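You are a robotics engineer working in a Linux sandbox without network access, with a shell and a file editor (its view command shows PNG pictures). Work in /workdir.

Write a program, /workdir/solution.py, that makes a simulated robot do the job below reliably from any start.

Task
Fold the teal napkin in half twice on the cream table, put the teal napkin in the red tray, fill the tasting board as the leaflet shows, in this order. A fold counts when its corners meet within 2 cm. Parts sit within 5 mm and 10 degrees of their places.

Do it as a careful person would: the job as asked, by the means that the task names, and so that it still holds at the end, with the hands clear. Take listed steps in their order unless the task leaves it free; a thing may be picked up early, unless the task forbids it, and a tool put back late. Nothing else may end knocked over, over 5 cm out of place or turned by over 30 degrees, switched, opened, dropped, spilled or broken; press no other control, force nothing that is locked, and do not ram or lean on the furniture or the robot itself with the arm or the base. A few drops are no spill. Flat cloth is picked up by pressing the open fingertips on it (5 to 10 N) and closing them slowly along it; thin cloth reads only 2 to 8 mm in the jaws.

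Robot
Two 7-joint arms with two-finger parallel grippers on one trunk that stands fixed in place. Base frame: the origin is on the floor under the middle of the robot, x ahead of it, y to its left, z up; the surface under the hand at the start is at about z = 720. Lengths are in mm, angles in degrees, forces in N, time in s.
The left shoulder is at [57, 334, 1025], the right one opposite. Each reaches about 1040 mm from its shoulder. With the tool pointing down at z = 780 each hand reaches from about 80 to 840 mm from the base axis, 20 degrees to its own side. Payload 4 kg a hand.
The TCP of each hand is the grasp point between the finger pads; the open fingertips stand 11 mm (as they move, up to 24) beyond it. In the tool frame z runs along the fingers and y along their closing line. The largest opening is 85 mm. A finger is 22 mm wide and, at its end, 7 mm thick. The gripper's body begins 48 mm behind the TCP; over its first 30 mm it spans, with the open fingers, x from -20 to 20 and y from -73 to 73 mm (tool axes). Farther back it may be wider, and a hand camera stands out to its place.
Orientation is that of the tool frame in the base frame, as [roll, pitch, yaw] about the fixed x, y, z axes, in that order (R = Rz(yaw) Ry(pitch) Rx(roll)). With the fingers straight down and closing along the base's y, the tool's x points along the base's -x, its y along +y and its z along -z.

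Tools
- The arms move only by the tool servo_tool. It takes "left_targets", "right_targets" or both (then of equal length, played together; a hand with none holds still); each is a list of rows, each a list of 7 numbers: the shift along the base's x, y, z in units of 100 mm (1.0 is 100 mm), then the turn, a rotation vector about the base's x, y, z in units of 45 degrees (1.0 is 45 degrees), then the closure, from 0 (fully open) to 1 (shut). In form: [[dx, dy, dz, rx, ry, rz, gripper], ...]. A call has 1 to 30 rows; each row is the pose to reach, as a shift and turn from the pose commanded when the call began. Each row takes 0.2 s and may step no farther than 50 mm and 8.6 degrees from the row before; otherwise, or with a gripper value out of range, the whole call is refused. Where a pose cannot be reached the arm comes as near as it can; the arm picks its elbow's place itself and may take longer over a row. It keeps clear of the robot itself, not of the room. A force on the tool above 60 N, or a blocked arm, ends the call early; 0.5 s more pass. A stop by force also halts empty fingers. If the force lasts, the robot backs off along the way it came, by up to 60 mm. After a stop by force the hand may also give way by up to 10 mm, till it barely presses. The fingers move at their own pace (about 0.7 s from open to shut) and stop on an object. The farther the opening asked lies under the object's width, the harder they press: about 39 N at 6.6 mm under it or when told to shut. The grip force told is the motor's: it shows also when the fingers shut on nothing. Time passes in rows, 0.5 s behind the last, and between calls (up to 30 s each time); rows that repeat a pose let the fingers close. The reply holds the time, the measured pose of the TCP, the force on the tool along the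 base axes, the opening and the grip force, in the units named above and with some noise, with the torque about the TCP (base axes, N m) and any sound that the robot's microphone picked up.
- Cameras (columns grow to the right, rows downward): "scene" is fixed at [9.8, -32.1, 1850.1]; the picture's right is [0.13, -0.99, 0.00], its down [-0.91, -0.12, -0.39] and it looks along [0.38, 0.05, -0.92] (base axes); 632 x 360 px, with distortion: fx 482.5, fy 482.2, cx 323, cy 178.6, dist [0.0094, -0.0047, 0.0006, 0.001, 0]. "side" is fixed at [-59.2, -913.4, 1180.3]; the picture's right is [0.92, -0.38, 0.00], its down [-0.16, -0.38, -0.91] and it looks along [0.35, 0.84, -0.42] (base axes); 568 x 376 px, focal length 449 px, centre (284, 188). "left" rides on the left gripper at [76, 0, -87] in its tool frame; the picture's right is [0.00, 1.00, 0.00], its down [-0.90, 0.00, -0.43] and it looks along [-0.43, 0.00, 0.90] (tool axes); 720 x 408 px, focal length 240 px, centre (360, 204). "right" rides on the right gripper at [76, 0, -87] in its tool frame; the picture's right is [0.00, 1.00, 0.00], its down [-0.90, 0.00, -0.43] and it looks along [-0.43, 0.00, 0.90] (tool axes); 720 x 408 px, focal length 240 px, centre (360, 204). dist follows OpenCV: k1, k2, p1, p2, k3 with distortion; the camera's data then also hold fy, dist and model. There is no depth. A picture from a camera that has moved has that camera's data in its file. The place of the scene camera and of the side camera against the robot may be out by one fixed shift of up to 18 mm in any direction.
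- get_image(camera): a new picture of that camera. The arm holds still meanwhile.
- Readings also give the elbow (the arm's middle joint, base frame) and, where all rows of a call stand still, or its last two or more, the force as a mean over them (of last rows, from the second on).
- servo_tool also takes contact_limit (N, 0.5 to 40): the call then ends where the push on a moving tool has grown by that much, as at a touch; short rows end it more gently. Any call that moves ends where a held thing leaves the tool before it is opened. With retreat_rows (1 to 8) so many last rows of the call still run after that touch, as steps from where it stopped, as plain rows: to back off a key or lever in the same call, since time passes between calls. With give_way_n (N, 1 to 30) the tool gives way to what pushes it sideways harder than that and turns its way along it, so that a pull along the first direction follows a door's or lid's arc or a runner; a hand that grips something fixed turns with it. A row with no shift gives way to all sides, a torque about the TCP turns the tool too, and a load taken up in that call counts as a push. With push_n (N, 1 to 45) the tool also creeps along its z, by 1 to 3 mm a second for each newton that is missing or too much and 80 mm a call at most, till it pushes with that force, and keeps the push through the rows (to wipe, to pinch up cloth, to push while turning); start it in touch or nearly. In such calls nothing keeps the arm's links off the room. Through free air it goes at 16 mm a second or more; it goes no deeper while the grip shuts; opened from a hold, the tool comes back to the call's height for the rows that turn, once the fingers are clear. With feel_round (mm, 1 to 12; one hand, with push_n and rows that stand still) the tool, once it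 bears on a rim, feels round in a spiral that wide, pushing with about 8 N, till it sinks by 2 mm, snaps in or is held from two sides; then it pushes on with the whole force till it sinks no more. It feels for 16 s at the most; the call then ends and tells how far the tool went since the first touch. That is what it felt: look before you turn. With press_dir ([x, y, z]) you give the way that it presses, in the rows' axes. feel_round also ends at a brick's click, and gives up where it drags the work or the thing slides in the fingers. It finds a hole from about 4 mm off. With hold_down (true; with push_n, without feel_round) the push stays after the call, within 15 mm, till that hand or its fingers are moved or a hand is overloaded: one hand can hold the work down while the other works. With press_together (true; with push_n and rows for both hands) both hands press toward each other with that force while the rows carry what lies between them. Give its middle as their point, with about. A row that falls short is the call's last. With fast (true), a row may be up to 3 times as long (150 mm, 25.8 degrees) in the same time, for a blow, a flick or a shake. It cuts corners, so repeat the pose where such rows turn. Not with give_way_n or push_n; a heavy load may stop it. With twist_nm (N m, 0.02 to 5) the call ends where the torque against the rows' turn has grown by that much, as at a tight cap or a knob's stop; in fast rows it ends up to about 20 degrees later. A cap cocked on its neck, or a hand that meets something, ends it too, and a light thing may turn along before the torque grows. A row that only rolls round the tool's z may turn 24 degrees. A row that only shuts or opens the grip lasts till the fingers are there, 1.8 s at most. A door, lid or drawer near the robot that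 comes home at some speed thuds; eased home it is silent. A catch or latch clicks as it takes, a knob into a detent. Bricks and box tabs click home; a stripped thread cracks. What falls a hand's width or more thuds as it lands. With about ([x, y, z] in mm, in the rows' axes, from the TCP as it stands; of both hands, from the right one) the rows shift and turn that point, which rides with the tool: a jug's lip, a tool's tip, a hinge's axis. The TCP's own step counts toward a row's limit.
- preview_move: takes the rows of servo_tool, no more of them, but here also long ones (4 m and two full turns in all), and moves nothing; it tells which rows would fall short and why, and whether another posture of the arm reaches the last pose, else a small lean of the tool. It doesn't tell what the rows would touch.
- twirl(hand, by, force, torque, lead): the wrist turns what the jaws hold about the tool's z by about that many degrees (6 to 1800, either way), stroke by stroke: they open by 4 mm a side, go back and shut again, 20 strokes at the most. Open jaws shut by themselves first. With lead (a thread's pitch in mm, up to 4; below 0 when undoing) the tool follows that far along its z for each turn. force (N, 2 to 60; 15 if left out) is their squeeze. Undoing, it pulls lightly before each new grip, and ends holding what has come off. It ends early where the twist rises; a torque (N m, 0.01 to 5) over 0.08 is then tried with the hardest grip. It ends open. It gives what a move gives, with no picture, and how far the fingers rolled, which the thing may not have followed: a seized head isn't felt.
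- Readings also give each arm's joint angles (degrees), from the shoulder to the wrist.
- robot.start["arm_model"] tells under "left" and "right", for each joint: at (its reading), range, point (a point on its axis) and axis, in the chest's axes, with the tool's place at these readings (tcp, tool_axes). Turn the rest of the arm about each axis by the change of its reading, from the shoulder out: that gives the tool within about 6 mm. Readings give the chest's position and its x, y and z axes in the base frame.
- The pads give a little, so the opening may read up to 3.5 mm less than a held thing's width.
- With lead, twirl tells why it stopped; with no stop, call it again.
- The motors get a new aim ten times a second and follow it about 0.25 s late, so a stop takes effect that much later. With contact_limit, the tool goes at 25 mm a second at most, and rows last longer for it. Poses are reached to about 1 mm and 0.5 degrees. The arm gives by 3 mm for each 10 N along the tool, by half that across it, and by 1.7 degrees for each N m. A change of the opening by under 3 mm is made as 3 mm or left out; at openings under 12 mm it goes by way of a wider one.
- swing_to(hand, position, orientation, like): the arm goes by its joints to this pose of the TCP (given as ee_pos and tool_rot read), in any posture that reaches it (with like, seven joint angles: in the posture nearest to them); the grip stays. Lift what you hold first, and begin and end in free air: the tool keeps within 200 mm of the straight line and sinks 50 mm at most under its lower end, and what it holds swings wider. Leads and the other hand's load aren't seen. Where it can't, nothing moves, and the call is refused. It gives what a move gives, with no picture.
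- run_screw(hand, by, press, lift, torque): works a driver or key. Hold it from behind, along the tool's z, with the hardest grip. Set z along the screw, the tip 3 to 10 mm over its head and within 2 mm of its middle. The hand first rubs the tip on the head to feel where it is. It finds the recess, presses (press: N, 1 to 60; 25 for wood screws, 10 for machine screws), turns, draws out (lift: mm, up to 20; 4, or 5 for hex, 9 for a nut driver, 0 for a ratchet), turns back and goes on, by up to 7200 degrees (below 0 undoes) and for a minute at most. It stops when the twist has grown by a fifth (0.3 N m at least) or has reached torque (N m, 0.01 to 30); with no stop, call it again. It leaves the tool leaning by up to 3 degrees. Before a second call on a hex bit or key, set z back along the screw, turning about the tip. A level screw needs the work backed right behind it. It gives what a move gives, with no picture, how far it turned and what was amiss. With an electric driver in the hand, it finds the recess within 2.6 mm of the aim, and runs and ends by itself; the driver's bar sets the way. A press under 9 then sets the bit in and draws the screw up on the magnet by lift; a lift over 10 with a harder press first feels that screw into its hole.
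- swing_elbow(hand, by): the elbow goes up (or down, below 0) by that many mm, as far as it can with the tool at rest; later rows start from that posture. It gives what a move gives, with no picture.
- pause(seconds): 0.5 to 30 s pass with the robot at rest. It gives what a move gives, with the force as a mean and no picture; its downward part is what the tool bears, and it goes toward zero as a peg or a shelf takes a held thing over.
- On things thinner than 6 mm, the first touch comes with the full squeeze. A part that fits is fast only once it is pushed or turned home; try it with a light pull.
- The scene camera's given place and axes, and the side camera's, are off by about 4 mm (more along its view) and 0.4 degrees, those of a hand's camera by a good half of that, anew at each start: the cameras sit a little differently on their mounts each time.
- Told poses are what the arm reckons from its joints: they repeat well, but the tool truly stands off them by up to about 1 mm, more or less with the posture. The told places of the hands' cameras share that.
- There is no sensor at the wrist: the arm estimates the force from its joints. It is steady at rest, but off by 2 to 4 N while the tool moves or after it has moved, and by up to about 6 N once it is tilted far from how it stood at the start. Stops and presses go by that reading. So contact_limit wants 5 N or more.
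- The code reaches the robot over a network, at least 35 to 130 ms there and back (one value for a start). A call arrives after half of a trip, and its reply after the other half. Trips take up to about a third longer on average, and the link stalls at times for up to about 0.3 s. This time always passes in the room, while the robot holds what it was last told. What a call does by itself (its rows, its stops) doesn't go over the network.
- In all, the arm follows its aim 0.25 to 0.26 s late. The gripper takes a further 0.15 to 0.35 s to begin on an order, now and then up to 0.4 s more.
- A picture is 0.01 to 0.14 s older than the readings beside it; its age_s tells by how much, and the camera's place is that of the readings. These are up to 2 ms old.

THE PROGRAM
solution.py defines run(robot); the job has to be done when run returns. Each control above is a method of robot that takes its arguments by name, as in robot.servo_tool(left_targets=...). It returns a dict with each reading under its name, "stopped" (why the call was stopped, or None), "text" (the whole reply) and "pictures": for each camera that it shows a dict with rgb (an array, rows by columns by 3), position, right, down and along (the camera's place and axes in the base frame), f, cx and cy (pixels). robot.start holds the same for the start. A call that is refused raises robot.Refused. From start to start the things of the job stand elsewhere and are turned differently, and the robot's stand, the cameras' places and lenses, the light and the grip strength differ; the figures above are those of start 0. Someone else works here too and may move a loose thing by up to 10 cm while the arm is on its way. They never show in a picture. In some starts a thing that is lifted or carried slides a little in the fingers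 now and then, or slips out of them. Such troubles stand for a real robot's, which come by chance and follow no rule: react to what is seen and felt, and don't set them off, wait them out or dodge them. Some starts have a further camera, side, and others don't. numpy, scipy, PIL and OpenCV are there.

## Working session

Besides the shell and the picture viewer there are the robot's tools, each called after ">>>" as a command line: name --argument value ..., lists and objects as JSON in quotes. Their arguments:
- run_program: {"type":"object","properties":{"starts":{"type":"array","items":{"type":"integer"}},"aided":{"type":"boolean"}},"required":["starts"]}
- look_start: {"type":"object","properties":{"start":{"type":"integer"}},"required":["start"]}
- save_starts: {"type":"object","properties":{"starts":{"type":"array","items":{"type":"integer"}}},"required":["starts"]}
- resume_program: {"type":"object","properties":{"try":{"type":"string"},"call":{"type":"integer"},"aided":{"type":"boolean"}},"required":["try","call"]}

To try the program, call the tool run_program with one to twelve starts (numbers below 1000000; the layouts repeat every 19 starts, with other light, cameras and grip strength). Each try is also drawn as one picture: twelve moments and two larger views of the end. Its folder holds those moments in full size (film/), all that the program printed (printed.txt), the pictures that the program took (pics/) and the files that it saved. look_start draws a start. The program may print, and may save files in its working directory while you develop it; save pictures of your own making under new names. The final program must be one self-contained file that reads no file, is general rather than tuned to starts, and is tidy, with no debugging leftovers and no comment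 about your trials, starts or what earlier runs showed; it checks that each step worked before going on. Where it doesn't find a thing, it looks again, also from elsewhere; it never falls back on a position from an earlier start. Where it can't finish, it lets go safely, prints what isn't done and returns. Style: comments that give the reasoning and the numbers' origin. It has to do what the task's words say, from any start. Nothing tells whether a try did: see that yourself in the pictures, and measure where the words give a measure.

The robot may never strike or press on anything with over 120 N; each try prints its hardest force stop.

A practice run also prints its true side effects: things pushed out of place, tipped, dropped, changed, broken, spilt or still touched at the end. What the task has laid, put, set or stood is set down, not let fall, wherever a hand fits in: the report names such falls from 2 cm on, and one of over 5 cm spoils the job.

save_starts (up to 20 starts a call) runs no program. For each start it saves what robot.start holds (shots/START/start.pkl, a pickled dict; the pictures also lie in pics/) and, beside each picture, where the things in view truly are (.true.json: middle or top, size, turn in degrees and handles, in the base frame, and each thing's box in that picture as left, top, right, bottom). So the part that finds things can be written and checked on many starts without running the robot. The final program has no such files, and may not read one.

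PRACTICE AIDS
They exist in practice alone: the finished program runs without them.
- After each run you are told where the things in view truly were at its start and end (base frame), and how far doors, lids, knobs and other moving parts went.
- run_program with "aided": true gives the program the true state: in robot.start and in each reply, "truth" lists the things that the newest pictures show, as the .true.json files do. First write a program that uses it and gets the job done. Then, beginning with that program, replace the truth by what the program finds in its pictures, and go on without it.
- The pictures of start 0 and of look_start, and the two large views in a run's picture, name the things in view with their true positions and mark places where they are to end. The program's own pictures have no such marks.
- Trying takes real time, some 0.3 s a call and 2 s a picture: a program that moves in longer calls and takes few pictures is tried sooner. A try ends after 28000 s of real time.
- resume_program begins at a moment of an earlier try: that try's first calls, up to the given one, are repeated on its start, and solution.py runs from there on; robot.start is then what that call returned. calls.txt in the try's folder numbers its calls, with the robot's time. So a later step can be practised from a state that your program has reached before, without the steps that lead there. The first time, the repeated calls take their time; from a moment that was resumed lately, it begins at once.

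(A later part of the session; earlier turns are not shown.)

```bash
cd /workdir; wc -l src/*.py; cat build.sh; cat src/e_cloth.py
```

```text
   408 src/a_motion.py
   242 src/b_room.py
   353 src/c_find.py
   143 src/d_outline.py
   280 src/e_cloth.py
   485 src/f_napkin.py
    80 src/f_tray.py
   491 src/g_parts.py
    43 src/h_run.py
  2525 total
#!/bin/bash
cd /workdir; cat src/*.py > solution.py; for f in "$@"; do cat exp/$f.py >> solution.py; done; python3 -m py_compile solution.py; date


class Cloth:
    """Looks at the napkin, pinches it, and trails it over the table."""

    def __init__(self, job, centre):
        self.job, self.arms, self.room = job, job.arms, job.room
        self.centre = centre   # where the napkin was last seen or laid
        self.body = {}         # for each grip: the bearing in which the cloth leaves it, less the hand's yaw
        self.grip = {}         # for each grip on a corner: its depth and opening

    def outline(self, hand, z=TABLE + 1):
        return Outline(self.arms.picture(hand), self.room, z)

    def look(self, height=480.0, yaw=-90.0, z=TABLE + 1):
        """The whole outline, from the right hand's camera."""
        self.job.park("left")
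        for attempt in range(4):
            outline = Outline(self.job.view("right", self.centre, height + 50 * attempt, yaw), self.room, z)
            if outline.area:
                moved, self.centre = norm(outline.centre - self.centre), outline.centre
                if outline.whole and (moved < 60 or attempt):
                    break
        if not outline.area:
            raise GiveUp("the napkin is not to be seen")
        dbg.cloth('look', outline)  #D
        return outline

    def pinch_pose(self, hand, xy, ridge, opening=PINCH_OPENING, turn=0.0):
        """The hand's pose for a ridge at xy along the bearing `ridge`, with room to turn by `turn` afterwards.

        It leans, about the closing line, only where it could not reach or would come too near to something.
        """
        options = []
        for half in (0, 180):
            yaw = self.arms.allowed_yaw(hand, xy, ridge + half)
            strain = max(abs(yaw + t - self.arms.middle_yaw(hand, xy)) for t in (0, turn))
            for lean in range(-36, 37, 3):
                pose = Pose(at(xy, TABLE + 11 * np.sin(np.radians(abs(lean)))), yaw, lean * heading(yaw), opening)
                pose.p -= tip_reach(opening) * pose.axes[:, 2]
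                if self.arms.reaches(hand, pose) and self.job.gap(hand, pose) > 2:
                    cost = max(strain - 120, 0) + 3 * max(12 - self.job.gap(hand, pose), 0) + abs(lean)
                    options.append((cost + 0.03 * abs(yaw - self.arms.yaw[hand]), pose))
        if not options:
            raise Setback("no hand can get at the napkin there")
        return min(options, key=lambda option: option[0])[1]

    def touch(self, hand, pose):
        """Sets the fingertips down on the cloth; gives the pose in which they bear on it."""
        self.job.go({hand: pose.shifted(9 * UP)}, step=30)
        self.arms.move({hand: pose.shifted(-8 * UP)}, step=4, contact_limit=5)
        return self.arms.pose(hand)

    def press(self, rows, force=PINCH_FORCE, **options):
        self.arms.play(rows, **({"push_n": force, "press_dir": [0, 0, -1]} if force else {}), **options)

    def tighten(self, hands, layers, force=PINCH_FORCE):
        """Jaws that have stopped on a wad stay weak; it unrolls when they ease off and shut again."""
        arms = self.arms
        for ease in (6, 10, 14):
            loose = [hand for hand in hands if arms.width(hand) > 2 * LAYER * layers + 1.2 or arms.squeeze(hand) < 12]
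            if loose:
                dbg.log('    wad', dbg.ws())  #D
                self.press({hand: [arms.pose(hand).but(opening=o) for o in (arms.width(hand) + ease, 0)] for hand in loose}, force)
                dbg.log('    again', dbg.ws())  #D

    def pinch(self, hand, pose, body, layers=2, force=PINCH_FORCE):
        """Presses the open fingertips on the cloth and shuts them slowly along it; tells whether they hold a ridge."""
        now = self.touch(hand, pose)
        self.press({hand: [now.but(opening=pose.opening * part) for part in (1, 0.85, 0.7, 0.5, 0.3, 0.15, 0, 0)]}, force)
        self.tighten([hand], layers, force)
        self.job.go({hand: self.arms.pose(hand).shifted(6 * UP)}, step=3)
        self.body[hand] = body - pose.yaw
        dbg.log('  pinch', hand, now.p, round(now.yaw), now.lean.round(), 'op', pose.opening, 'w', self.arms.width(hand), self.arms.squeeze(hand))  #D
        if 1.3 < self.arms.width(hand) < 12:   # two layers read 1.5 to 2 mm; less is only a fringe, much more is not cloth
            return True
        self.job.go({hand: [self.arms.pose(hand).but(opening=pose.opening), pose.shifted(40 * UP)]}, step=15)
        return False

    def pinch_at(self, hand, pose, body):
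        """Pinches at a place on a hem, a little deeper in and wider each time that it fails."""
        for attempt in range(3):
            if self.pinch(hand, pose.shifted(at(3 * attempt * heading(body), 0)).but(opening=pose.opening + 5 * attempt), body):
                return
        raise Setback("the fingers shut on no cloth")

    def gather(self, hands):
        """Raises a ridge between fingertips that stand open just above flat cloth, and shuts them on it.

        They bear on the cloth only until the ridge is complete. If they went on, they would drag more of the
        uppermost layer after them, from one side only, and that layer would come out short.
        """
        arms = self.arms
        now = {hand: arms.pose(hand) for hand in hands}
        self.press({hand: [pose.but(opening=pose.opening - RIDGE * max(part, 0)) for part in np.linspace(-0.5, 1, 10)]
                    for hand, pose in now.items()})
        dbg.log('  half', dbg.ws(), [(arms.pose(h).p[2].round(1), arms.force(h)[2].round(1)) for h in hands])  #D
        now = {hand: arms.pose(hand).shifted(3.5 * UP) for hand in hands}   # the arm has given by 2.4 mm
        arms.play({hand: [pose.but(opening=pose.opening * part) for part in (1, 1, 0.5, 0, 0)] for hand, pose in now.items()})
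        dbg.log('  pinched', dbg.ws(), [(arms.pose(h).p[2].round(1), arms.force(h)[2].round(1)) for h in hands])  #D

    def flatten(self, openings):
        """`gather` in reverse, up to each hand's opening."""
        self.press({hand: [self.arms.pose(hand).but(opening=max(o, 13)) for o in np.linspace(-12, opening, 12)]
                    for hand, opening in openings.items()})
        self.job.go({hand: self.arms.pose(hand).shifted(14 * UP) for hand in openings})

    def pinch_layers(self, grips, layers):
        """Pinches one or two flat layers with both hands at once, which raises one straight ridge between them.

        If a hand lacks a layer or has crumpled its ridge, the ridge is flattened and taken anew.
        """
        arms, least = self.arms, {1: 1.6, 2: 2.95}[layers]   # a ridge of one layer reads 2.3 to 2.8 mm, one of two 3 to 4.3
        for attempt in range(4):
            self.job.go({hand: [pose.shifted(9 * UP), pose.shifted(3 * UP)] for hand, pose in grips.items()}, step=30)
            self.gather(HANDS)
            self.tighten(HANDS, layers, 0)
            # The pads give by 0.02 mm for each newton.
            thick = {hand: arms.width(hand) + 0.02 * arms.squeeze(hand) for hand in HANDS}
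            dbg.truth('try', 'right')  #D
            if all(least < thick[hand] < least + 3.5 for hand in HANDS) or attempt == 3 and dbg.var('force', 0):
                return
            self.flatten({hand: pose.opening + 4 for hand, pose in grips.items()})
            grips = {hand: pose.but(opening=pose.opening + 3 * (thick[hand] < least)) for hand, pose in grips.items()}
        raise Setback("the fingers do not get all layers of the napkin")

    def take_corner(self, hand, corner, grip=FREE_CORNER, turn=0.0, single=False):
        """Finds a corner again from close by and pinches a ridge along its bisector, which leaves no crease in a hem.

        With `single` it wants the upper layer alone: the less room between the fingers, the fewer layers rise.
        """
        depth, opening = grip
        for attempt in range(3):
            pose = self.pinch_pose(hand, corner.p + depth * corner.inward, bearing(corner.inward), opening, turn)
            self.job.travel(hand, pose.shifted(100 * UP))
            corner = (self.outline(hand).corner_like(corner, 70)
                      or Outline(self.job.view(hand, corner.p, 270, pose.yaw), self.room).corner_like(corner, 115))
            if corner is None:
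                raise Setback("the napkin's corner is no longer where it was")
            body, self.grip[hand] = bearing(corner.inward), (depth, opening)
            pose = self.pinch_pose(hand, corner.p + depth * corner.inward, body, opening, turn)
            if norm((pose.p - self.arms.pose(hand).p)[:2]) > 35 or abs(pose.yaw - self.arms.yaw[hand]) > 40:
                self.job.travel(hand, pose.shifted(70 * UP))
            if not self.pinch(hand, pose, body):
                depth, opening = depth + 12, opening + 10
            elif single and attempt < 2 and self.arms.width(hand) > 2 * LAYER + 0.85:
                self.iron(hand, pose, opening + 4)
                depth, opening = max(depth - 8, 16), opening - 8
            else:
                return
        raise Setback("the fingers shut on no cloth")

    def iron(self, hand, pose, opening=PINCH_OPENING + 14):
        """A pinch in reverse: opening under pressure, the fingertips draw a ridge or a crease flat."""
        now = self.touch(hand, pose.but(opening=0.0))
        self.press({hand: [now.but(opening=opening * part) for part in (0, 0.2, 0.4, 0.6, 0.8, 1, 1, 1)]})
        now = self.arms.pose(hand)
        self.job.go({hand: [now.shifted(10 * UP), now.shifted(50 * UP)]}, step=14)

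    def iron_corner(self, hand, corner, across):
        """Irons a corner across its bisector, which takes out a ridge, or along it, which turns a dog's ear back."""
        depth, opening = (30, PINCH_OPENING + 14) if across else (2 * corner.blunt + 14, 4 * corner.blunt + 24)
        pose = self.pinch_pose(hand, corner.p + depth * corner.inward, bearing(corner.inward) + 90 * (not across))
        self.job.travel(hand, pose.but(opening=0.0).shifted(35 * UP))
        self.iron(hand, pose, min(opening, FULL_OPEN))

    def uncurl(self, hand, corner):
        """Strokes a curled tip outwards and presses it flat; it is met near its end, or the whole cloth would slide."""
        pose = self.pinch_pose(hand, corner.p + 7 * corner.inward, bearing(corner.inward) + 90, 0.0)
        self.job.travel(hand, pose.shifted(at(30 * corner.inward, 40)))
        self.job.go({hand: [pose.shifted(at(30 * corner.inward, 10)), pose.shifted(at(9 * corner.inward, 8))]}, step=12)
        self.arms.move({hand: [pose.shifted(2 * UP), pose.shifted(-8 * UP)]}, step=4, contact_limit=5)
        self.job.go({hand: pose.shifted(40 * UP)}, step=20)

    def holds(self, hand):
        """Empty jaws shut to nothing."""
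        return self.arms.opening[hand] < 1 and self.arms.width(hand) > 0.45

    def tips(self, hand):
        pose = self.arms.pose(hand)
        return pose.p + TIP * pose.axes[:, 2]

    def carry(self, ways, **options):
        stopped = self.arms.move(ways, **options)
        if stopped or not all(self.holds(hand) for hand in ways):
            raise Setback(stopped or "the napkin slipped from the fingers")

    def held_at(self, hand, point, body):
        """The pose with the fingertips at `point` and the cloth leaving them along the bearing `body`."""
        middle = self.arms.middle_yaw(hand, point)
        yaw = np.clip(self.arms.allowed_yaw(hand, point, body - self.body[hand]), middle - 155, middle + 155)
        return self.job.fingertips_at(hand, point, yaw, 0.0)

    def over_table(self, longest, shortest, low):
        """A course for `trail` that lays cloth of a length between the two given down on the table.

        The lower end first brushes the table over a shallow ramp, which turns it backwards; then the hands sink a
        little less than they advance, which keeps the cloth taut.
        """
        run = 15 + 1.1 * (shortest - 46 - low)
        return [(run + 2 * (longest - shortest + 48), longest + 8), (run, shortest - 40), (15, low + 6), (0, low)]

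    def over_edge(self, length, x, low):
        """A course for `trail` that dips the cloth beyond the table's near edge and draws it over that edge up to x.

        The table is too slippery to turn back a tip that touches down pointing forwards, but the edge always does.
        """
        edge = self.room.near_edge
        dip = x - max(edge - 40, (edge + STAND[0]) / 2)
        return [(dip, length + STAND[1] - TABLE + 20), (dip, length - 75), (x - edge - 45, 85), (15, low + 12), (0, low)]

    def trail(self, ends, way, course):
        """Lifts the napkin until it hangs free, then lays it down behind hands that go along `way`.

        `ends` holds each hand's last pose; `course` lists how far back from there, and how high, the fingertips are.
        """
        arms, hands = self.arms, list(ends)
        last = {hand: pose.p + TIP * pose.axes[:, 2] for hand, pose in ends.items()}

        def pose(hand, point, like):
            return self.job.in_reach(hand, like.but(p=point - TIP * like.axes[:, 2]))

        def on_course(hand, back, height):
            return pose(hand, at(last[hand][:2] - back * way, max(TABLE + height, last[hand][2])), ends[hand].but(lean=upright[hand]))

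        # Up over the cloth's own middle, so that it sweeps nothing; then across, two hands swinging round each other.
        upright = {hand: end.lean * (abs(unit(end.lean) @ way) < 0.5) for hand, end in ends.items()}
        now = {hand: self.tips(hand) for hand in hands}
        first = {hand: last[hand][:2] - course[0][0] * way for hand in hands}
        here, there = (np.mean([points[hand][:2] for hand in hands], axis=0) for points in (now, first))
        over, top = (here + self.centre) / 2, TABLE + course[0][1] + 20
        ways = {}
        for hand in hands:
            start, arm, final = arms.pose(hand), now[hand][:2] - here, first[hand] - there
            ways[hand] = [start.shifted(25 * UP), pose(hand, at(over + arm, max(top, now[hand][2] + 25)), start)]
            for t in (1 / 3, 2 / 3, 1):
                side = heading(bearing(arm) + t * wrap(bearing(final) - bearing(arm))) * (norm(arm) + t * (norm(final) - norm(arm)))
                like = start.towards(ends[hand].but(lean=upright[hand]), t)
                ways[hand].append(pose(hand, at(over + t * (there - over) + side, top), like))
        self.carry({hand: poses[:1] for hand, poses in ways.items()}, step=10)
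        self.carry({hand: poses[1:] for hand, poses in ways.items()}, step=30, rest=4)
        dbg.truth('hang', 'scene')  #D
        # Reach may ask for another lean halfway along a leg than at its ends.
        points = [np.array(a) + t * (np.array(b) - a) for a, b in zip(course, course[1:]) for t in (0, 0.5)]
        self.carry({hand: [on_course(hand, *point) for point in points] + [ends[hand]] for hand in hands}, step=22)
        self.centre = np.mean([point[:2] for point in last.values()], axis=0) - way * course[0][1] / 2

    def let_go(self, wipes):
        """Opens the fingers and wipes each pair away by its vector, which lays the ridge over instead of hooking it."""
        now = {hand: self.arms.pose(hand).but(opening=40.0) for hand in wipes}
        self.arms.move(now, rest=2)
        self.arms.move({hand: [pose.shifted(at(wipes[hand], 0)), pose.shifted(at(1.2 * wipes[hand], 70))]
                        for hand, pose in now.items()}, step=14)

    def floor(self, xy):
        """The lowest height at which opening fingertips stay clear of what stands at xy."""
        return max([TABLE + 6] + [TABLE + box.height + 8 for box in self.room.solids() + [self.room.things["tray"]]
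                                  if box.distance(np.array(xy[:2])) < 40])

    def put_down(self, over):
        """Lets go of whatever the hands still hold. If it hangs, they first lay it down by the place `over`.

        So they do if it lies across the tray's rim, on which it would catch and drag the tray along when it is taken up.
        """
        holding = [hand for hand in HANDS if self.holds(hand)]
        for hand in set(HANDS) - set(holding):
            if self.arms.opening[hand] < 30:
                self.let_go({hand: np.zeros(2)})
            self.job.park(hand)
        if holding:
            now = {hand: self.tips(hand) for hand in holding}
            if any(point[2] > TABLE + 50 or self.room.things["tray"].distance(point[:2]) < 15 for point in now.values()):
                shift, ways = over - np.mean(list(now.values()), axis=0)[:2], {}
                for hand, point in now.items():
                    end, top, yaw = point[:2] + shift, max(point[2] + 30, TABLE + 130), self.arms.pose(hand).yaw
                    ways[hand] = [self.job.fingertips_at(hand, p, yaw, 0.0)
                                  for p in (at(point, top), at(end, top), at(end, self.floor(end) + 25))]
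                self.arms.move(ways, step=25)
                self.centre = (self.centre + over) / 2
            self.let_go({hand: np.zeros(2) for hand in holding})
```

```bash
cd /workdir; cat src/f_napkin.py
```

```text
class Napkin(Cloth):
    """Spreads the napkin, folds it twice and lays it in the tray."""

    def __init__(self, job, tray, centre):
        super().__init__(job, centre)
        self.tray = tray
        self.spine = None   # once it is folded twice: the direction from its middle to the last fold
        self.spot = None    # the square of free table on which it is to lie flat
        self.tail = None    # a corner that is known to be a true one
        self.stacked = False   # whether other corners lie under that one
        self.tried = []     # places in the heap that were no good to start from
        self.handled = 0    # how often it has been trailed

    def choose_spot(self):
        """Chooses the square nearest to the robot's middle that leaves room for the hands beside the board and rack.

        The tray and the tasters can be moved out of its way; it gives way to the tasters where that costs little.
        """
        x, rim = max(self.room.near_edge + SIDE / 2 + 20, 450.0), np.linspace(-1, 1, 15) * SIDE / 2

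        def leftmost(without, room):
            for y in np.arange(-20.0, -400, -5):
                hem = np.stack([x + rim, np.full(len(rim), y + SIDE / 2)], 1)
                if all(self.room.gap(hem - [0, inside], without).min() > room for inside in (0, 70, 140)):
                    break
            return y

        y, generous = leftmost(FLAVOURS + ("tray",), 55), leftmost(("tray",), 55)
        self.spot = Box((x, generous if generous > max(y - 70, -190) else y), 0, (SIDE, SIDE), 0)
        dbg.log('spot', self.spot.centre)  #D

    def work_area(self):
        """The spot and the strip between it and the table's near edge."""
        strip = self.spot.centre[0] - SIDE / 2 - self.room.near_edge
        return Box(self.spot.centre - [strip / 2, 0], 0, (SIDE + strip, SIDE), 0)

    # ---- spreading

    def look_left(self, over, height=340.0):
        return Outline(self.job.view("left", over, height, 180), self.room)

    def fan_out(self):
        """Trails the napkin from the right hand, so that the corner farthest from it lies free at the tail."""
        spot, length = self.spot, np.sqrt(2) * SIDE - 15 - self.grip["right"][0]
        tail = np.array([445.0, spot.centre[1] + 75])   # no farther out, or the left hand could not reach it
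        end = self.held_at("right", at(tail - [0, length + 10], TABLE + 55), 90)
        self.trail({"right": end}, -spot.axes[1], self.over_table(length, length, 55))
        outline = self.look_left(tail - [0, 80])
        dbg.cloth('fan', outline, self.tips("right"))  #D
        return outline

    def take_hem(self, tail):
        """Pinches a hem of the tail's corner; gives the span of cloth between the hands, and that hem's skew to it."""
        # The far hem is the better one: the larger flap then comes to lie on top.
        k = max((0, 1), key=lambda k: min(tail.lengths[k], 100) + 15 * np.sign(tail.legs[k][0] - tail.legs[1 - k][0]))
        inward = perp(tail.legs[k]) * np.sign(perp(tail.legs[k]) @ tail.inward)
        along = np.clip(tail.lengths[k] - 25, 50, 110)
        pose = self.pinch_pose("left", tail.p + along * tail.legs[k] + HEM_DEPTH * inward, bearing(inward))
        self.job.travel("left", pose.shifted(60 * UP))
        self.pinch_at("left", pose, bearing(inward))
        # What the fingers cover and gather does not count.
        inset = self.grip["right"][0] / np.sqrt(2)
        span = np.hypot(SIDE - along - PINCH_OPENING / 2 - inset, SIDE - HEM_DEPTH - 11 - inset) - 8
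        dbg.log('  hem', k, np.round(tail.lengths), 'span', round(span))  #D
        return span, 30 * np.sign(perp(self.tips("right")[:2] - pose.p[:2]) @ inward)

    def tent(self, tail):
        """Trails the napkin from the right hand's corner and from the tail; it falls into two flaps, each with a corner.

        Held by a hem of the tail, the flaps are unequal, and the larger one's corner stands out as a single layer.
        But a sharp tail is folded along its diagonal, with its two hems on each other, and is held by its tip.
        """
        if 65 < tail.angle < 115 and max(tail.lengths) > 75:
            (span, skew), flap = self.take_hem(tail), 0.78 * SIDE
        else:
            self.take_corner("left", tail, HEAP_CORNER)
            span = min(norm(self.tips("left") - self.tips("right")) + 12, np.sqrt(2) * SIDE - self.grip["left"][0] - self.grip["right"][0])
            skew, flap = 0, 0.73 * SIDE
            dbg.log('  tip span', round(span))  #D
        left = np.array([self.room.near_edge + 330, self.spot.centre[1] + 115 + 25 * (not skew)])
        right = left - [0, span]
        self.trail({"left": self.held_at("left", at(left, self.floor(left) + 12), -90 + skew),
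                    "right": self.held_at("right", at(right, self.floor(right) + 12), 90 + 7 * bool(skew))},
                   heading(0), self.over_edge(flap, left[0], 18))
        self.let_go({"left": 15 * heading(0)})
        outline = self.look_left(left - [110, 0.4 * span])
        dbg.cloth('tent', outline, self.tips("right"))  #D
        return outline

    def open_out(self, corner):
        """Starts from one corner, lays a neighbour of it open, and trails the napkin flat by two corners."""
        single, self.stacked = self.stacked, False
        self.take_corner("right", corner, HEAP_CORNER, single=single)
        outline, held = self.fan_out(), self.tips("right")
        tail = max(outline.corners, key=lambda c: norm(c.p - held[:2]), default=None)
        if tail is None:
            raise Setback("the napkin did not trail out")
        self.tail = tail   # whatever the hand holds, what hung lowest is a corner
        if norm(at(tail.p, TABLE) - held) < 1.1 * SIDE:
            raise Setback("the first grip was not on a corner")
        outline, held = self.tent(tail), self.tips("right")
        tail = self.tail = max(outline.corners, key=lambda c: norm(c.p - held[:2]), default=tail)
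        found = [c for c in outline.corners if 0.68 * SIDE < norm(at(c.p, TABLE) - held) < 1.05 * SIDE
                 and abs(c.angle - 88) < 24 and c.misses(held) < 28 and min(c.lengths) > 20]
        if not found:
            raise Setback("no second corner shows")
        corner = min(found, key=lambda c: abs(c.angle - 90) + c.misses(held) - 0.3 * min(*c.lengths, 50))
        sign = np.sign(perp(corner.p - held[:2]) @ corner.inward)
        # A tail that lies clean belongs to a large flap underneath, whose face is not the one that the hand holds.
        if self.hem_faults(tail, corner) < 25 and min(tail.lengths) > 45:
            self.let_go({"right": 20 * heading(-90)})
            self.lay_flat(tail, corner, sign)
        else:
            away = self.arms.pose("right").but(lean=30 * heading(90))   # takes that forearm out of the left hand's way
            self.carry({"right": self.job.in_reach("right", away.but(p=held - TIP * away.axes[:, 2]))})
            self.take_corner("left", corner, FREE_CORNER, 90 - bearing(corner.p - held[:2]), single=True)
            self.lay_flat(None, None, sign)

    def lay_flat(self, left, right, sign):
        """Takes the two ends of a hem and trails the napkin onto the spot: away from the robot if sign is 1."""
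        ends = {}
        if left:
            turn = wrap(90 - bearing(left.p - right.p))
            self.job.travel("left", self.job.camera_over("left", left.p + [0, 60], 300, 180))
            self.take_corner("right", right, turn=turn)
            self.take_corner("left", left, turn=turn)
        self.tail = None
        dbg.log('  flat', bool(left), sign)  #D
        for hand, side in zip(HANDS, (1, -1)):
            # Each ridge shortens the hem between the hands by about a sixth of the opening that gathered it.
            (depth, opening), outward = self.grip[hand], np.array([sign, side])
            end = self.spot.place(outward * (SIDE / 2 - depth / np.sqrt(2) - np.array([0, opening / 6])))
            ends[hand] = self.held_at(hand, at(end, TABLE + 10), bearing(-outward))
        length = SIDE - 22
        course = self.over_edge(length, end[0], 10) if sign > 0 else self.over_table(length, length, 10)
        self.trail(ends, sign * self.spot.axes[0], course)
        dbg.truth('trailed', 'scene')  #D
        for hand, pose in ends.items():
            self.iron(hand, pose.shifted(-8 * UP))

    @staticmethod
    def hem_faults(a, b):
        """How far, in degrees and millimetres, two corners are from being the ends of one open hem."""
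        length = norm(a.p - b.p)
        return abs(a.angle - 90) + abs(b.angle - 90) + a.misses(b.p) + b.misses(a.p) + a.blunt + b.blunt + max(abs(length - SIDE + 5) - 10, 0)

    def neighbours(self, outline):
        """The two corners that are most surely the ends of one hem, as `lay_flat` takes them; or None."""
        pairs = []
        for a in outline.corners:
            for b in outline.corners:
                way = a.p - b.p
                if way[1] > -60 and self.hem_faults(a, b) < 60:
                    short = sum(max(60 - length, 0) for length in a.lengths + b.lengths)
                    sign = np.sign(perp(way) @ (outline.centre - a.p))
                    cost = self.hem_faults(a, b) + 0.3 * short + 0.2 * abs(wrap(bearing(way) - 90)) - 15 * sign
                    pairs.append((cost, a, b, sign))
        return min(pairs, key=lambda pair: pair[0])[1:] if pairs and outline.area > 0.55 * SIDE ** 2 else None

    def first_corner(self, outline):
        """A true corner is sharp, has straight legs and stands far out of the heap."""
        usual = 75 if outline.area < 0.3 * SIDE ** 2 else 88   # in a heap the corners are arched and look sharper

        def merit(c):
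            again = any(norm(c.p - place) < 25 for place in self.tried)
            return min(*c.lengths, 40) + norm(c.p - outline.centre) - abs(c.angle - usual) - 2 * c.blunt + 0.4 * c.p[1] - 200 * again

        corner = max(outline.corners, key=merit, default=None)
        if corner is None:
            corner = Corner(outline.points[np.argmax(outline.points[:, 1])], (heading(-45), heading(-135)), (0, 0))
        self.tried.append(corner.p)
        return corner

    def spread(self):
        """Works until the napkin lies flat; gives its corners."""
        smoothed, deadline = 0, self.arms.reply["clock"] + 1200   # time for about ten fresh starts
        while self.arms.reply["clock"] < deadline:
            outline = self.look()
            corners = outline.square()
            dbg.limit()  #D
            try:
                if self.tray.keep_clear(self.work_area(), outline):
                    continue
                if corners and smoothed < 3 and self.smooth(corners, smoothed):
                    smoothed += 1
                    continue
                # The more it has been handled, the more creases there are that nothing will take out.
                flaw = 6 + self.handled
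                if corners and all(a.blunt < flaw and norm(a.p - b.p) > SIDE - 13 - flaw for a, b in zip(corners, corners[1:] + corners[:1])):
                    return corners
                pair, smoothed, self.handled = self.neighbours(outline), 0, self.handled + 1
                tail, self.tail = self.tail and outline.corner_like(self.tail, 50), None
                if pair:
                    self.lay_flat(*pair)
                else:
                    self.open_out(tail or self.first_corner(outline))
            except Setback as why:
                dbg.log('SETBACK', why)  #D
                self.put_down(self.spot.place((0, 0) if self.holds("left") else (140, -130)))   # the tail is to stay uncovered
        raise GiveUp("the napkin would not lie flat")

    def smooth(self, corners, again):
        """Flattens creased and curled corners and stretches the shorter diagonal; tells whether there was need.

        Wrinkles along one diagonal shorten the other, and no folds can bring the corners of a rhombus together.
        """
        faulty = [(hand, c) for hand, c in zip(("right", "right", "left", "left"), corners) if c.angle < 80 or c.blunt > 4.5 + again]
        for hand, corner in faulty:
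            dbg.log('  smooth', hand, round(corner.angle), round(corner.blunt, 1))  #D
            if corner.blunt > 7.5 and again != 1:
                self.iron_corner(hand, corner, False)
            elif corner.blunt > 4.5:
                self.uncurl(hand, corner)
            else:
                self.iron_corner(hand, corner, True)
        shorter, longer = sorted([[("right", corners[0].p), ("left", corners[2].p)], [("left", corners[3].p), ("right", corners[1].p)]],
                                 key=lambda pair: norm(pair[0][1] - pair[1][1]))
        (holder, near), (puller, far) = shorter
        way, short = unit(far - near), max(norm(longer[0][1] - longer[1][1]), np.sqrt(2) * SIDE - 8) - norm(far - near)
        rhombus = short > 9 + 4 * again
        if rhombus:
            for hand, place in ((holder, near + 45 * way), (puller, far - 45 * way)):
                pose = self.pinch_pose(hand, place, bearing(way), 30.0)
                self.job.travel(hand, pose.shifted(30 * UP))
                now = self.touch(hand, pose)
                if hand == holder:
                    self.press({hand: [now] * 2}, hold_down=True)
            pull = at((short + 12) * way, 0)
            self.press({puller: [now.shifted(pull * part) for part in (0, 0.25, 0.5, 0.75, 1, 1, 1)]})
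            dbg.truth('pulled', 'scene')  #D
            self.press({puller: [now.shifted(pull * part) for part in (0.8, 0.6, 0.5)]})
            self.arms.move({hand: self.arms.pose(hand).shifted(40 * UP) for hand in HANDS}, step=20)
        return rhombus or bool(faulty)

    # ---- folding

    def fold(self, stretch, end):
        """Lifts the fold's line so that both halves hang alike, and draws them over the table's near edge up to x = end.

        Stretched between the hands, the halves cannot hang askew; drawn over the edge, neither lags behind the other.
        """
        arms, edge = self.arms, self.room.near_edge
        dbg.truth('pinched', 'right')  #D
        taken, left, right = {hand: arms.pose(hand) for hand in HANDS}, self.tips("left"), self.tips("right")
        middle, half, turn = (left + right) / 2, (norm((left - right)[:2]) + stretch) / 2, 90 - bearing(left - right)
        length = (SIDE - FOLD_OPENING) / 2 + 4

        def station(x, height, pitch=30, part=1.0):
            """Both hands' poses. Their fingers point back, as far as reach allows, the way that the cloth will trail."""
            for pitch in sorted(range(0, 46, 3), key=lambda other: abs(other - pitch)):
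                poses = {}
                for hand, side in zip(HANDS, (1, -1)):
                    pose = taken[hand].turned(turn * part)
                    pose.lean = pose.lean * [1 - part, 1] - pitch * heading(0)
                    tips = at([x, middle[1]] + side * half * heading(90 - turn * (1 - part)), TABLE + 2 + height)
                    poses[hand] = pose.but(p=tips - TIP * pose.axes[:, 2])
                if all(arms.reaches(hand, pose) for hand, pose in poses.items()):
                    break
            return poses

        def through(stations, **options):
            self.carry({hand: [poses[hand] for poses in stations] for hand in HANDS}, **options)

        # The hems go down in the gap between the table and the robot's stand, which may be only 50 mm wide, and they
        # splay by 20 mm each way. So they pass the stand's top on the table's side, and the table's on the stand's side.
        dip = max(edge - 45, (edge + STAND[0]) / 2 + 12)
        through([station(middle[0], 35, 0, 0), station(middle[0], 65, 0, 0)], step=20)
        dbg.log('  lifted', dbg.ws()); dbg.truth('tented', 'right')  #D
        if dbg.var('abort', 0) and self.spine is not None:  #D
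            dbg.V['abort'] -= 1  #D
            through([station(middle[0], 35, 0, 0), station(middle[0], 0, 0, 0)], step=14)  #D
            dbg.truth('lowered', 'right')  #D
            self.flatten(dict.fromkeys(HANDS, FOLD_OPENING + 6))  #D
            arms.move({hand: arms.pose(hand).shifted([0, 90 * side, 60]).but(lean=(0, 0)) for hand, side in zip(HANDS, (1, -1))}, step=25)  #D
            return self.second_fold()  #D
        through([station(middle[0], length + 45, 0, 0), station(edge + 70, length + 45), station(dip + 15, length + 45)], step=20, rest=3)
        dbg.truth('hang', 'right'); dbg.log('  ', dbg.ws())  #D
        through([station(dip + x, length + z) for x, z in ((15, 8), (-25, 6), (-25, -12), (0, -20))], step=10)
        through([station(dip, 20)], step=16, rest=2)
        dbg.truth('dipped', 'right')  #D
        through([station(edge + 30, 20), station(edge + 110, 18), station(edge + 190, 14), station(end, 14)], step=14)
        dbg.truth('dragged', 'right')  #D
        self.lay_over(dict.fromkeys(HANDS, heading(0)))
        arms.move({hand: arms.pose(hand).shifted([-28, 90 * side, 60]).but(lean=(0, 0)) for hand, side in zip(HANDS, (1, -1))}, step=25)
        self.centre = np.array([end - SIDE / 4, middle[1]])

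    def pitched(self, hand, like, tips, way, pitch):
        """The pose `like` with its fingertips at `tips`, pointing back against `way` by `pitch` or as reach allows."""
        for pitch in sorted(range(-21, 46, 3), key=lambda other: abs(other - pitch)):
            pose = like.but(lean=(like.lean @ perp(way)) * perp(way) - pitch * way)
            pose.p = tips - TIP * pose.axes[:, 2]
            if self.arms.reaches(hand, pose):
                break
        return pose

    def lay_over(self, ways):
        """Lets go of a fold and rises slantwise along the way that it was drawn, so that its ridge falls forwards."""
        # Jaws that stayed weak hold a wad, which swells and needs more room to come free.
        now = {hand: self.arms.pose(hand).but(opening=20.0 if self.arms.squeeze(hand) > 9 else 36.0) for hand in ways}
        self.arms.move(now, rest=2)
        self.arms.move({hand: [now[hand].shifted(at(15 * way, 40)), now[hand].shifted(at(18 * way, 80))] for hand, way in ways.items()}, step=16)

    def score(self, corners):
        """Marks the second fold's line in the near and far hems, so that both layers will rise there and nowhere else.

        The far hem will lie face down, so it needs a furrow: that is what two ridges side by side leave between them.
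        """
        near, far = (corners[0].p + corners[3].p) / 2, (corners[1].p + corners[2].p) / 2
        way = unit(far - near)
        # What is left of the first ridge draws the hem's middle towards it by 5 mm.
        for place in [far - HEM_DEPTH * way + aside * perp(way) for aside in (17, -13)] + [near + HEM_DEPTH * way]:
            pose = self.pinch_pose("right", place, bearing(way))
            self.job.travel("right", pose.shifted(30 * UP))
            self.job.go({"right": [pose.shifted(9 * UP), pose.shifted(3 * UP)]})
            self.gather(["right"])
            dbg.truth('scored', 'right')  #D
            self.flatten({"right": PINCH_OPENING + 9})
            dbg.truth('ironed')  #D

    def first_fold(self, corners):
        right, left = (corners[0].p + corners[1].p) / 2, (corners[2].p + corners[3].p) / 2
        across, grips = unit(left - right), {}
        for hand, hem, side in (("right", right, -1), ("left", left, 1)):
            grips[hand] = self.pinch_pose(hand, hem - side * HEM_DEPTH * across, bearing(across), FOLD_OPENING)
            self.job.travel(hand, grips[hand].shifted(50 * UP))
        self.pinch_layers(grips, 1)
        self.fold(8, self.spot.centre[0] + SIDE / 4)

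    def oblong(self, height=400.0, yaw=-90.0):
        """The rectangle round the folded napkin, its first axis the longer."""
        outline = self.look(height, yaw, TABLE + 4)
        box = outline.rectangle()
        if box.size[0] < box.size[1]:
            box = Box(box.centre, box.yaw + 90, box.size[::-1], 0)
        return box, outline

    def dab(self, places, yaw, opening):
        """Presses the cloth flat at some places, with the fingertips coming down to 1 mm above the table."""
        yaw = self.arms.allowed_yaw("right", np.mean(places, axis=0), yaw, 180)
        poses = [self.job.leaning("right", at(place, TABLE + 1), tip_reach(opening), yaw, opening, level=True) for place in places]
        self.job.travel("right", poses[0].shifted(35 * UP))
        for pose in poses:
            self.job.go({"right": [pose.shifted(35 * UP), pose.shifted(8 * UP), pose, pose, pose, pose.shifted(35 * UP)]})

    def slide(self, box, centre, turn):
        """Presses the wide-open fingertips on the folded napkin, which then slides and turns with them as a whole."""
        yaw = self.arms.allowed_yaw("right", box.centre, box.yaw + 90, 180, -140 - turn / 2)
        pose = Pose(at(box.centre, TABLE + tip_reach(FULL_OPEN) + 3), yaw)
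        self.job.travel("right", pose.shifted(16 * UP))
        now = self.touch("right", pose)
        self.arms.move({"right": now.but(p=at(centre, now.p[2]), yaw=now.yaw + turn)}, step=20, push_n=5, press_dir=[0, 0, -1])
        self.job.go({"right": self.arms.pose("right").shifted(60 * UP)})
        self.centre = centre

    def turn_lengthwise(self):
        box, outline = self.oblong(yaw=-180)
        out = box.axes[1] * np.sign(box.axes[1][0])
        self.check_fold("first", box, outline, (SIDE + 14, SIDE / 2 + 12))
        # Once the fold's loop is creased it can no longer roll; tips that have been pinched before may still be curled.
        self.dab([box.centre + (box.size[1] / 2 - 9) * out + along * SIDE * perp(out) for along in (-1 / 3, 0, 1 / 3)], box.yaw + 90, 45.0)
        tips = [outline.corner_near(box.centre - SIDE / 4 * out + side * SIDE / 2 * perp(out), 35) for side in (1, -1)]
        if any(tips):
            self.dab([tip.p + 7 * tip.inward for tip in tips if tip], box.yaw + 90, 0.0)
        dbg.truth('creased', 'scene')  #D
        # The hands can only work side by side, so the long way must lie along x; the first fold's loop goes to the left.
        self.slide(box, self.spot.centre, wrap(-box.yaw, 180) % 180)

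    def second_fold(self):
        box, outline = self.oblong()
        box.yaw = wrap(box.yaw, 180)
        near, far = (getattr(outline.corner_near(p, 35), "p", p) for p in box.corners()[:2])
        way = unit(far - near)
        across, middle = perp(way), (near + far) / 2 + SIDE / 4 * perp(way)

        def grip(side, depth, lean):
            """The hands work close together, so their cameras face outwards and they lean away from each other."""
            place = outline.edge_towards(middle, side * across) - side * depth * across
            pose = Pose(at(place, TABLE + 11 * np.sin(np.radians(lean))), bearing(way) + side * 270, -lean * side * across, FOLD_OPENING)
            return pose.but(p=pose.p - tip_reach(FOLD_OPENING) * pose.axes[:, 2])

        left, right = grip(1, 21, 21), grip(-1, 19, 6)
        for hand, pose, side in (("right", right, -1), ("left", left, 1)):
            self.job.travel(hand, pose.shifted(at(100 * side * across, 150)))
            self.job.go({hand: pose.shifted(40 * UP)})
        self.pinch_layers({"left": left, "right": right}, 2)
        self.spine = heading(0)
        self.fold(5, max(self.room.near_edge + 191, 480))

    def check_fold(self, which, box, outline, limits):
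        """Layers that are out of line stand out of the pile: corners 20 mm apart make it at least 10 mm too large."""
        dbg.log('  CHECK', which, box.size.round(1))  #D
        if np.any(box.size > limits):
            # The open corners trail at the near right; the uppermost of them undoes the folds when it is lifted.
            self.tail, self.stacked = min(outline.corners, key=lambda c: c.p.sum(), default=None), True
            self.tried.clear()
            raise Setback(f"the corners of the {which} fold do not meet")

    def fold_twice(self):
        def action():
            corners = self.spread()
            dbg.log('FLAT', self.arms.reply['clock'], dbg.now())  #D
            self.score(corners)
            self.first_fold(self.spread())
            self.turn_lengthwise()
            self.second_fold()
            box, outline = self.folded()
            self.check_fold("second", box, outline, SIDE / 2 + 10.5)
            self.dab([box.place([box.size[0] / 2 - 9, y]) for y in (40, -40)], box.yaw, 45.0)

        try:
            self.job.retry(action, lambda: self.put_down(self.spot.centre), 4)
        finally:
            self.put_down(self.spot.centre)

    # ---- tray

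    def folded(self, height=330.0):
        """The rectangle round the twice folded napkin, its first axis towards the last fold."""
        outline = self.look(height, z=TABLE + 6)
        box = outline.rectangle()
        turns = round(wrap(bearing(self.spine) - box.yaw) / 90)
        box = Box(box.centre, box.yaw + 90 * turns, box.size[::-1] if turns % 2 else box.size, 0)
        self.spine = box.axes[0]
        return box, outline

    def into_tray(self):
        """Draws the napkin over the tray's corner by its own middle, where all layers are one. It never hangs."""
        tray = self.tray.look()
        box, outline = self.folded()
        aside, back, reach = 45, 318, 112

        def trouble(way):
            stage = tray.centre - back * way
            tight = max(self.room.table.distance(stage) + 110, 0) + max(125 - self.room.gap(stage, ["tray"]), 0)
            tight += norm(self.arms.overreach("right", Pose(at(stage, TABLE + 15), 0)))
            return norm(stage - box.centre) + 10 * tight + 0.3 * abs(wrap(bearing(way) - box.yaw - aside))

        way = min((heading(tray.yaw + aside + 90 * k) for k in range(4)), key=trouble)
        stage = tray.centre - back * way
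        for _ in range(3):
            turn = wrap(bearing(way) - box.yaw - aside)
            if abs(turn) < 12 and abs((stage - box.centre) @ perp(way)) < 25 and -15 < (stage - box.centre) @ way < 80:
                break
            self.slide(box, stage, turn)
            self.spine = heading(bearing(way) - aside)
            box, outline = self.folded()
            dbg.truth('staged'); dbg.log('  turn', round(turn), 'left', round(wrap(bearing(way) - box.yaw - aside)), (stage - box.centre).round())  #D
        out = heading(box.yaw + aside)
        tip = outline.edge_towards(box.centre, out)
        # One finger stands on the layers and the other on the table behind the corner, which it pushes up between the pads.
        ridge = 34.0
        place = tip + (7 - ridge) / 2 * out
        pose = self.pinch_pose("right", place, bearing(out) + 90, ridge + 7)
        pose.lean -= 2 * out
        self.job.travel("right", pose.shifted(60 * UP))
        if not self.pinch("right", pose, bearing(-out), 4, 5.0):
            raise Setback("the fingers shut on no cloth")
        dbg.truth('spine', 'right')  #D
        # The fingertips pass 20 mm over the rim, and go on as they sink to the tray's floor, to keep the cloth taut.
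        end, taken = tray.centre + (reach - ridge) * way, self.arms.pose("right").turned(wrap(bearing(way) - bearing(out)))
        high, pitch = TABLE + 38, 30
        course = [(at(place + 8 * out, high), pitch / 3), (at(end - 110 * way, high), pitch), (at(end - 30 * way, high - 8), pitch), (at(end, TABLE + 16), pitch)]
        poses = [self.pitched("right", taken, point, way, pitch) for point, pitch in course]
        self.tray.touched = True
        self.carry({"right": poses[:2]}, step=14)
        dbg.truth('half', 'right')  #D
        self.carry({"right": poses[2:]}, step=14)
        dbg.truth('drawn', 'right')  #D
        self.lay_over({"right": way})
        self.centre, self.spine = tray.centre, heading(bearing(way) - aside)
        for attempt in range(4):
            tray, (box, outline) = self.tray.look(), self.folded()
            off = tray.centre - box.centre
            if np.abs(tray.local(box.centre)).max() > 65:
                raise Setback("the napkin was left behind")
            if np.abs(tray.local(outline.points)).max() < 110 + 2 * attempt:   # the rim's outer edge is at 114
                return
            if attempt < 3:
                # The tray is light and goes part of the way with it.
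                dbg.log('  nudge', tray.local(box.centre).round(), round(wrap(tray.yaw - box.yaw, 90)))  #D
                self.tray.touched = True
                self.slide(box, tray.centre + 0.5 * bool(attempt) * off, wrap(tray.yaw - box.yaw, 90))
        raise GiveUp("the napkin lies on the tray's rim")
```

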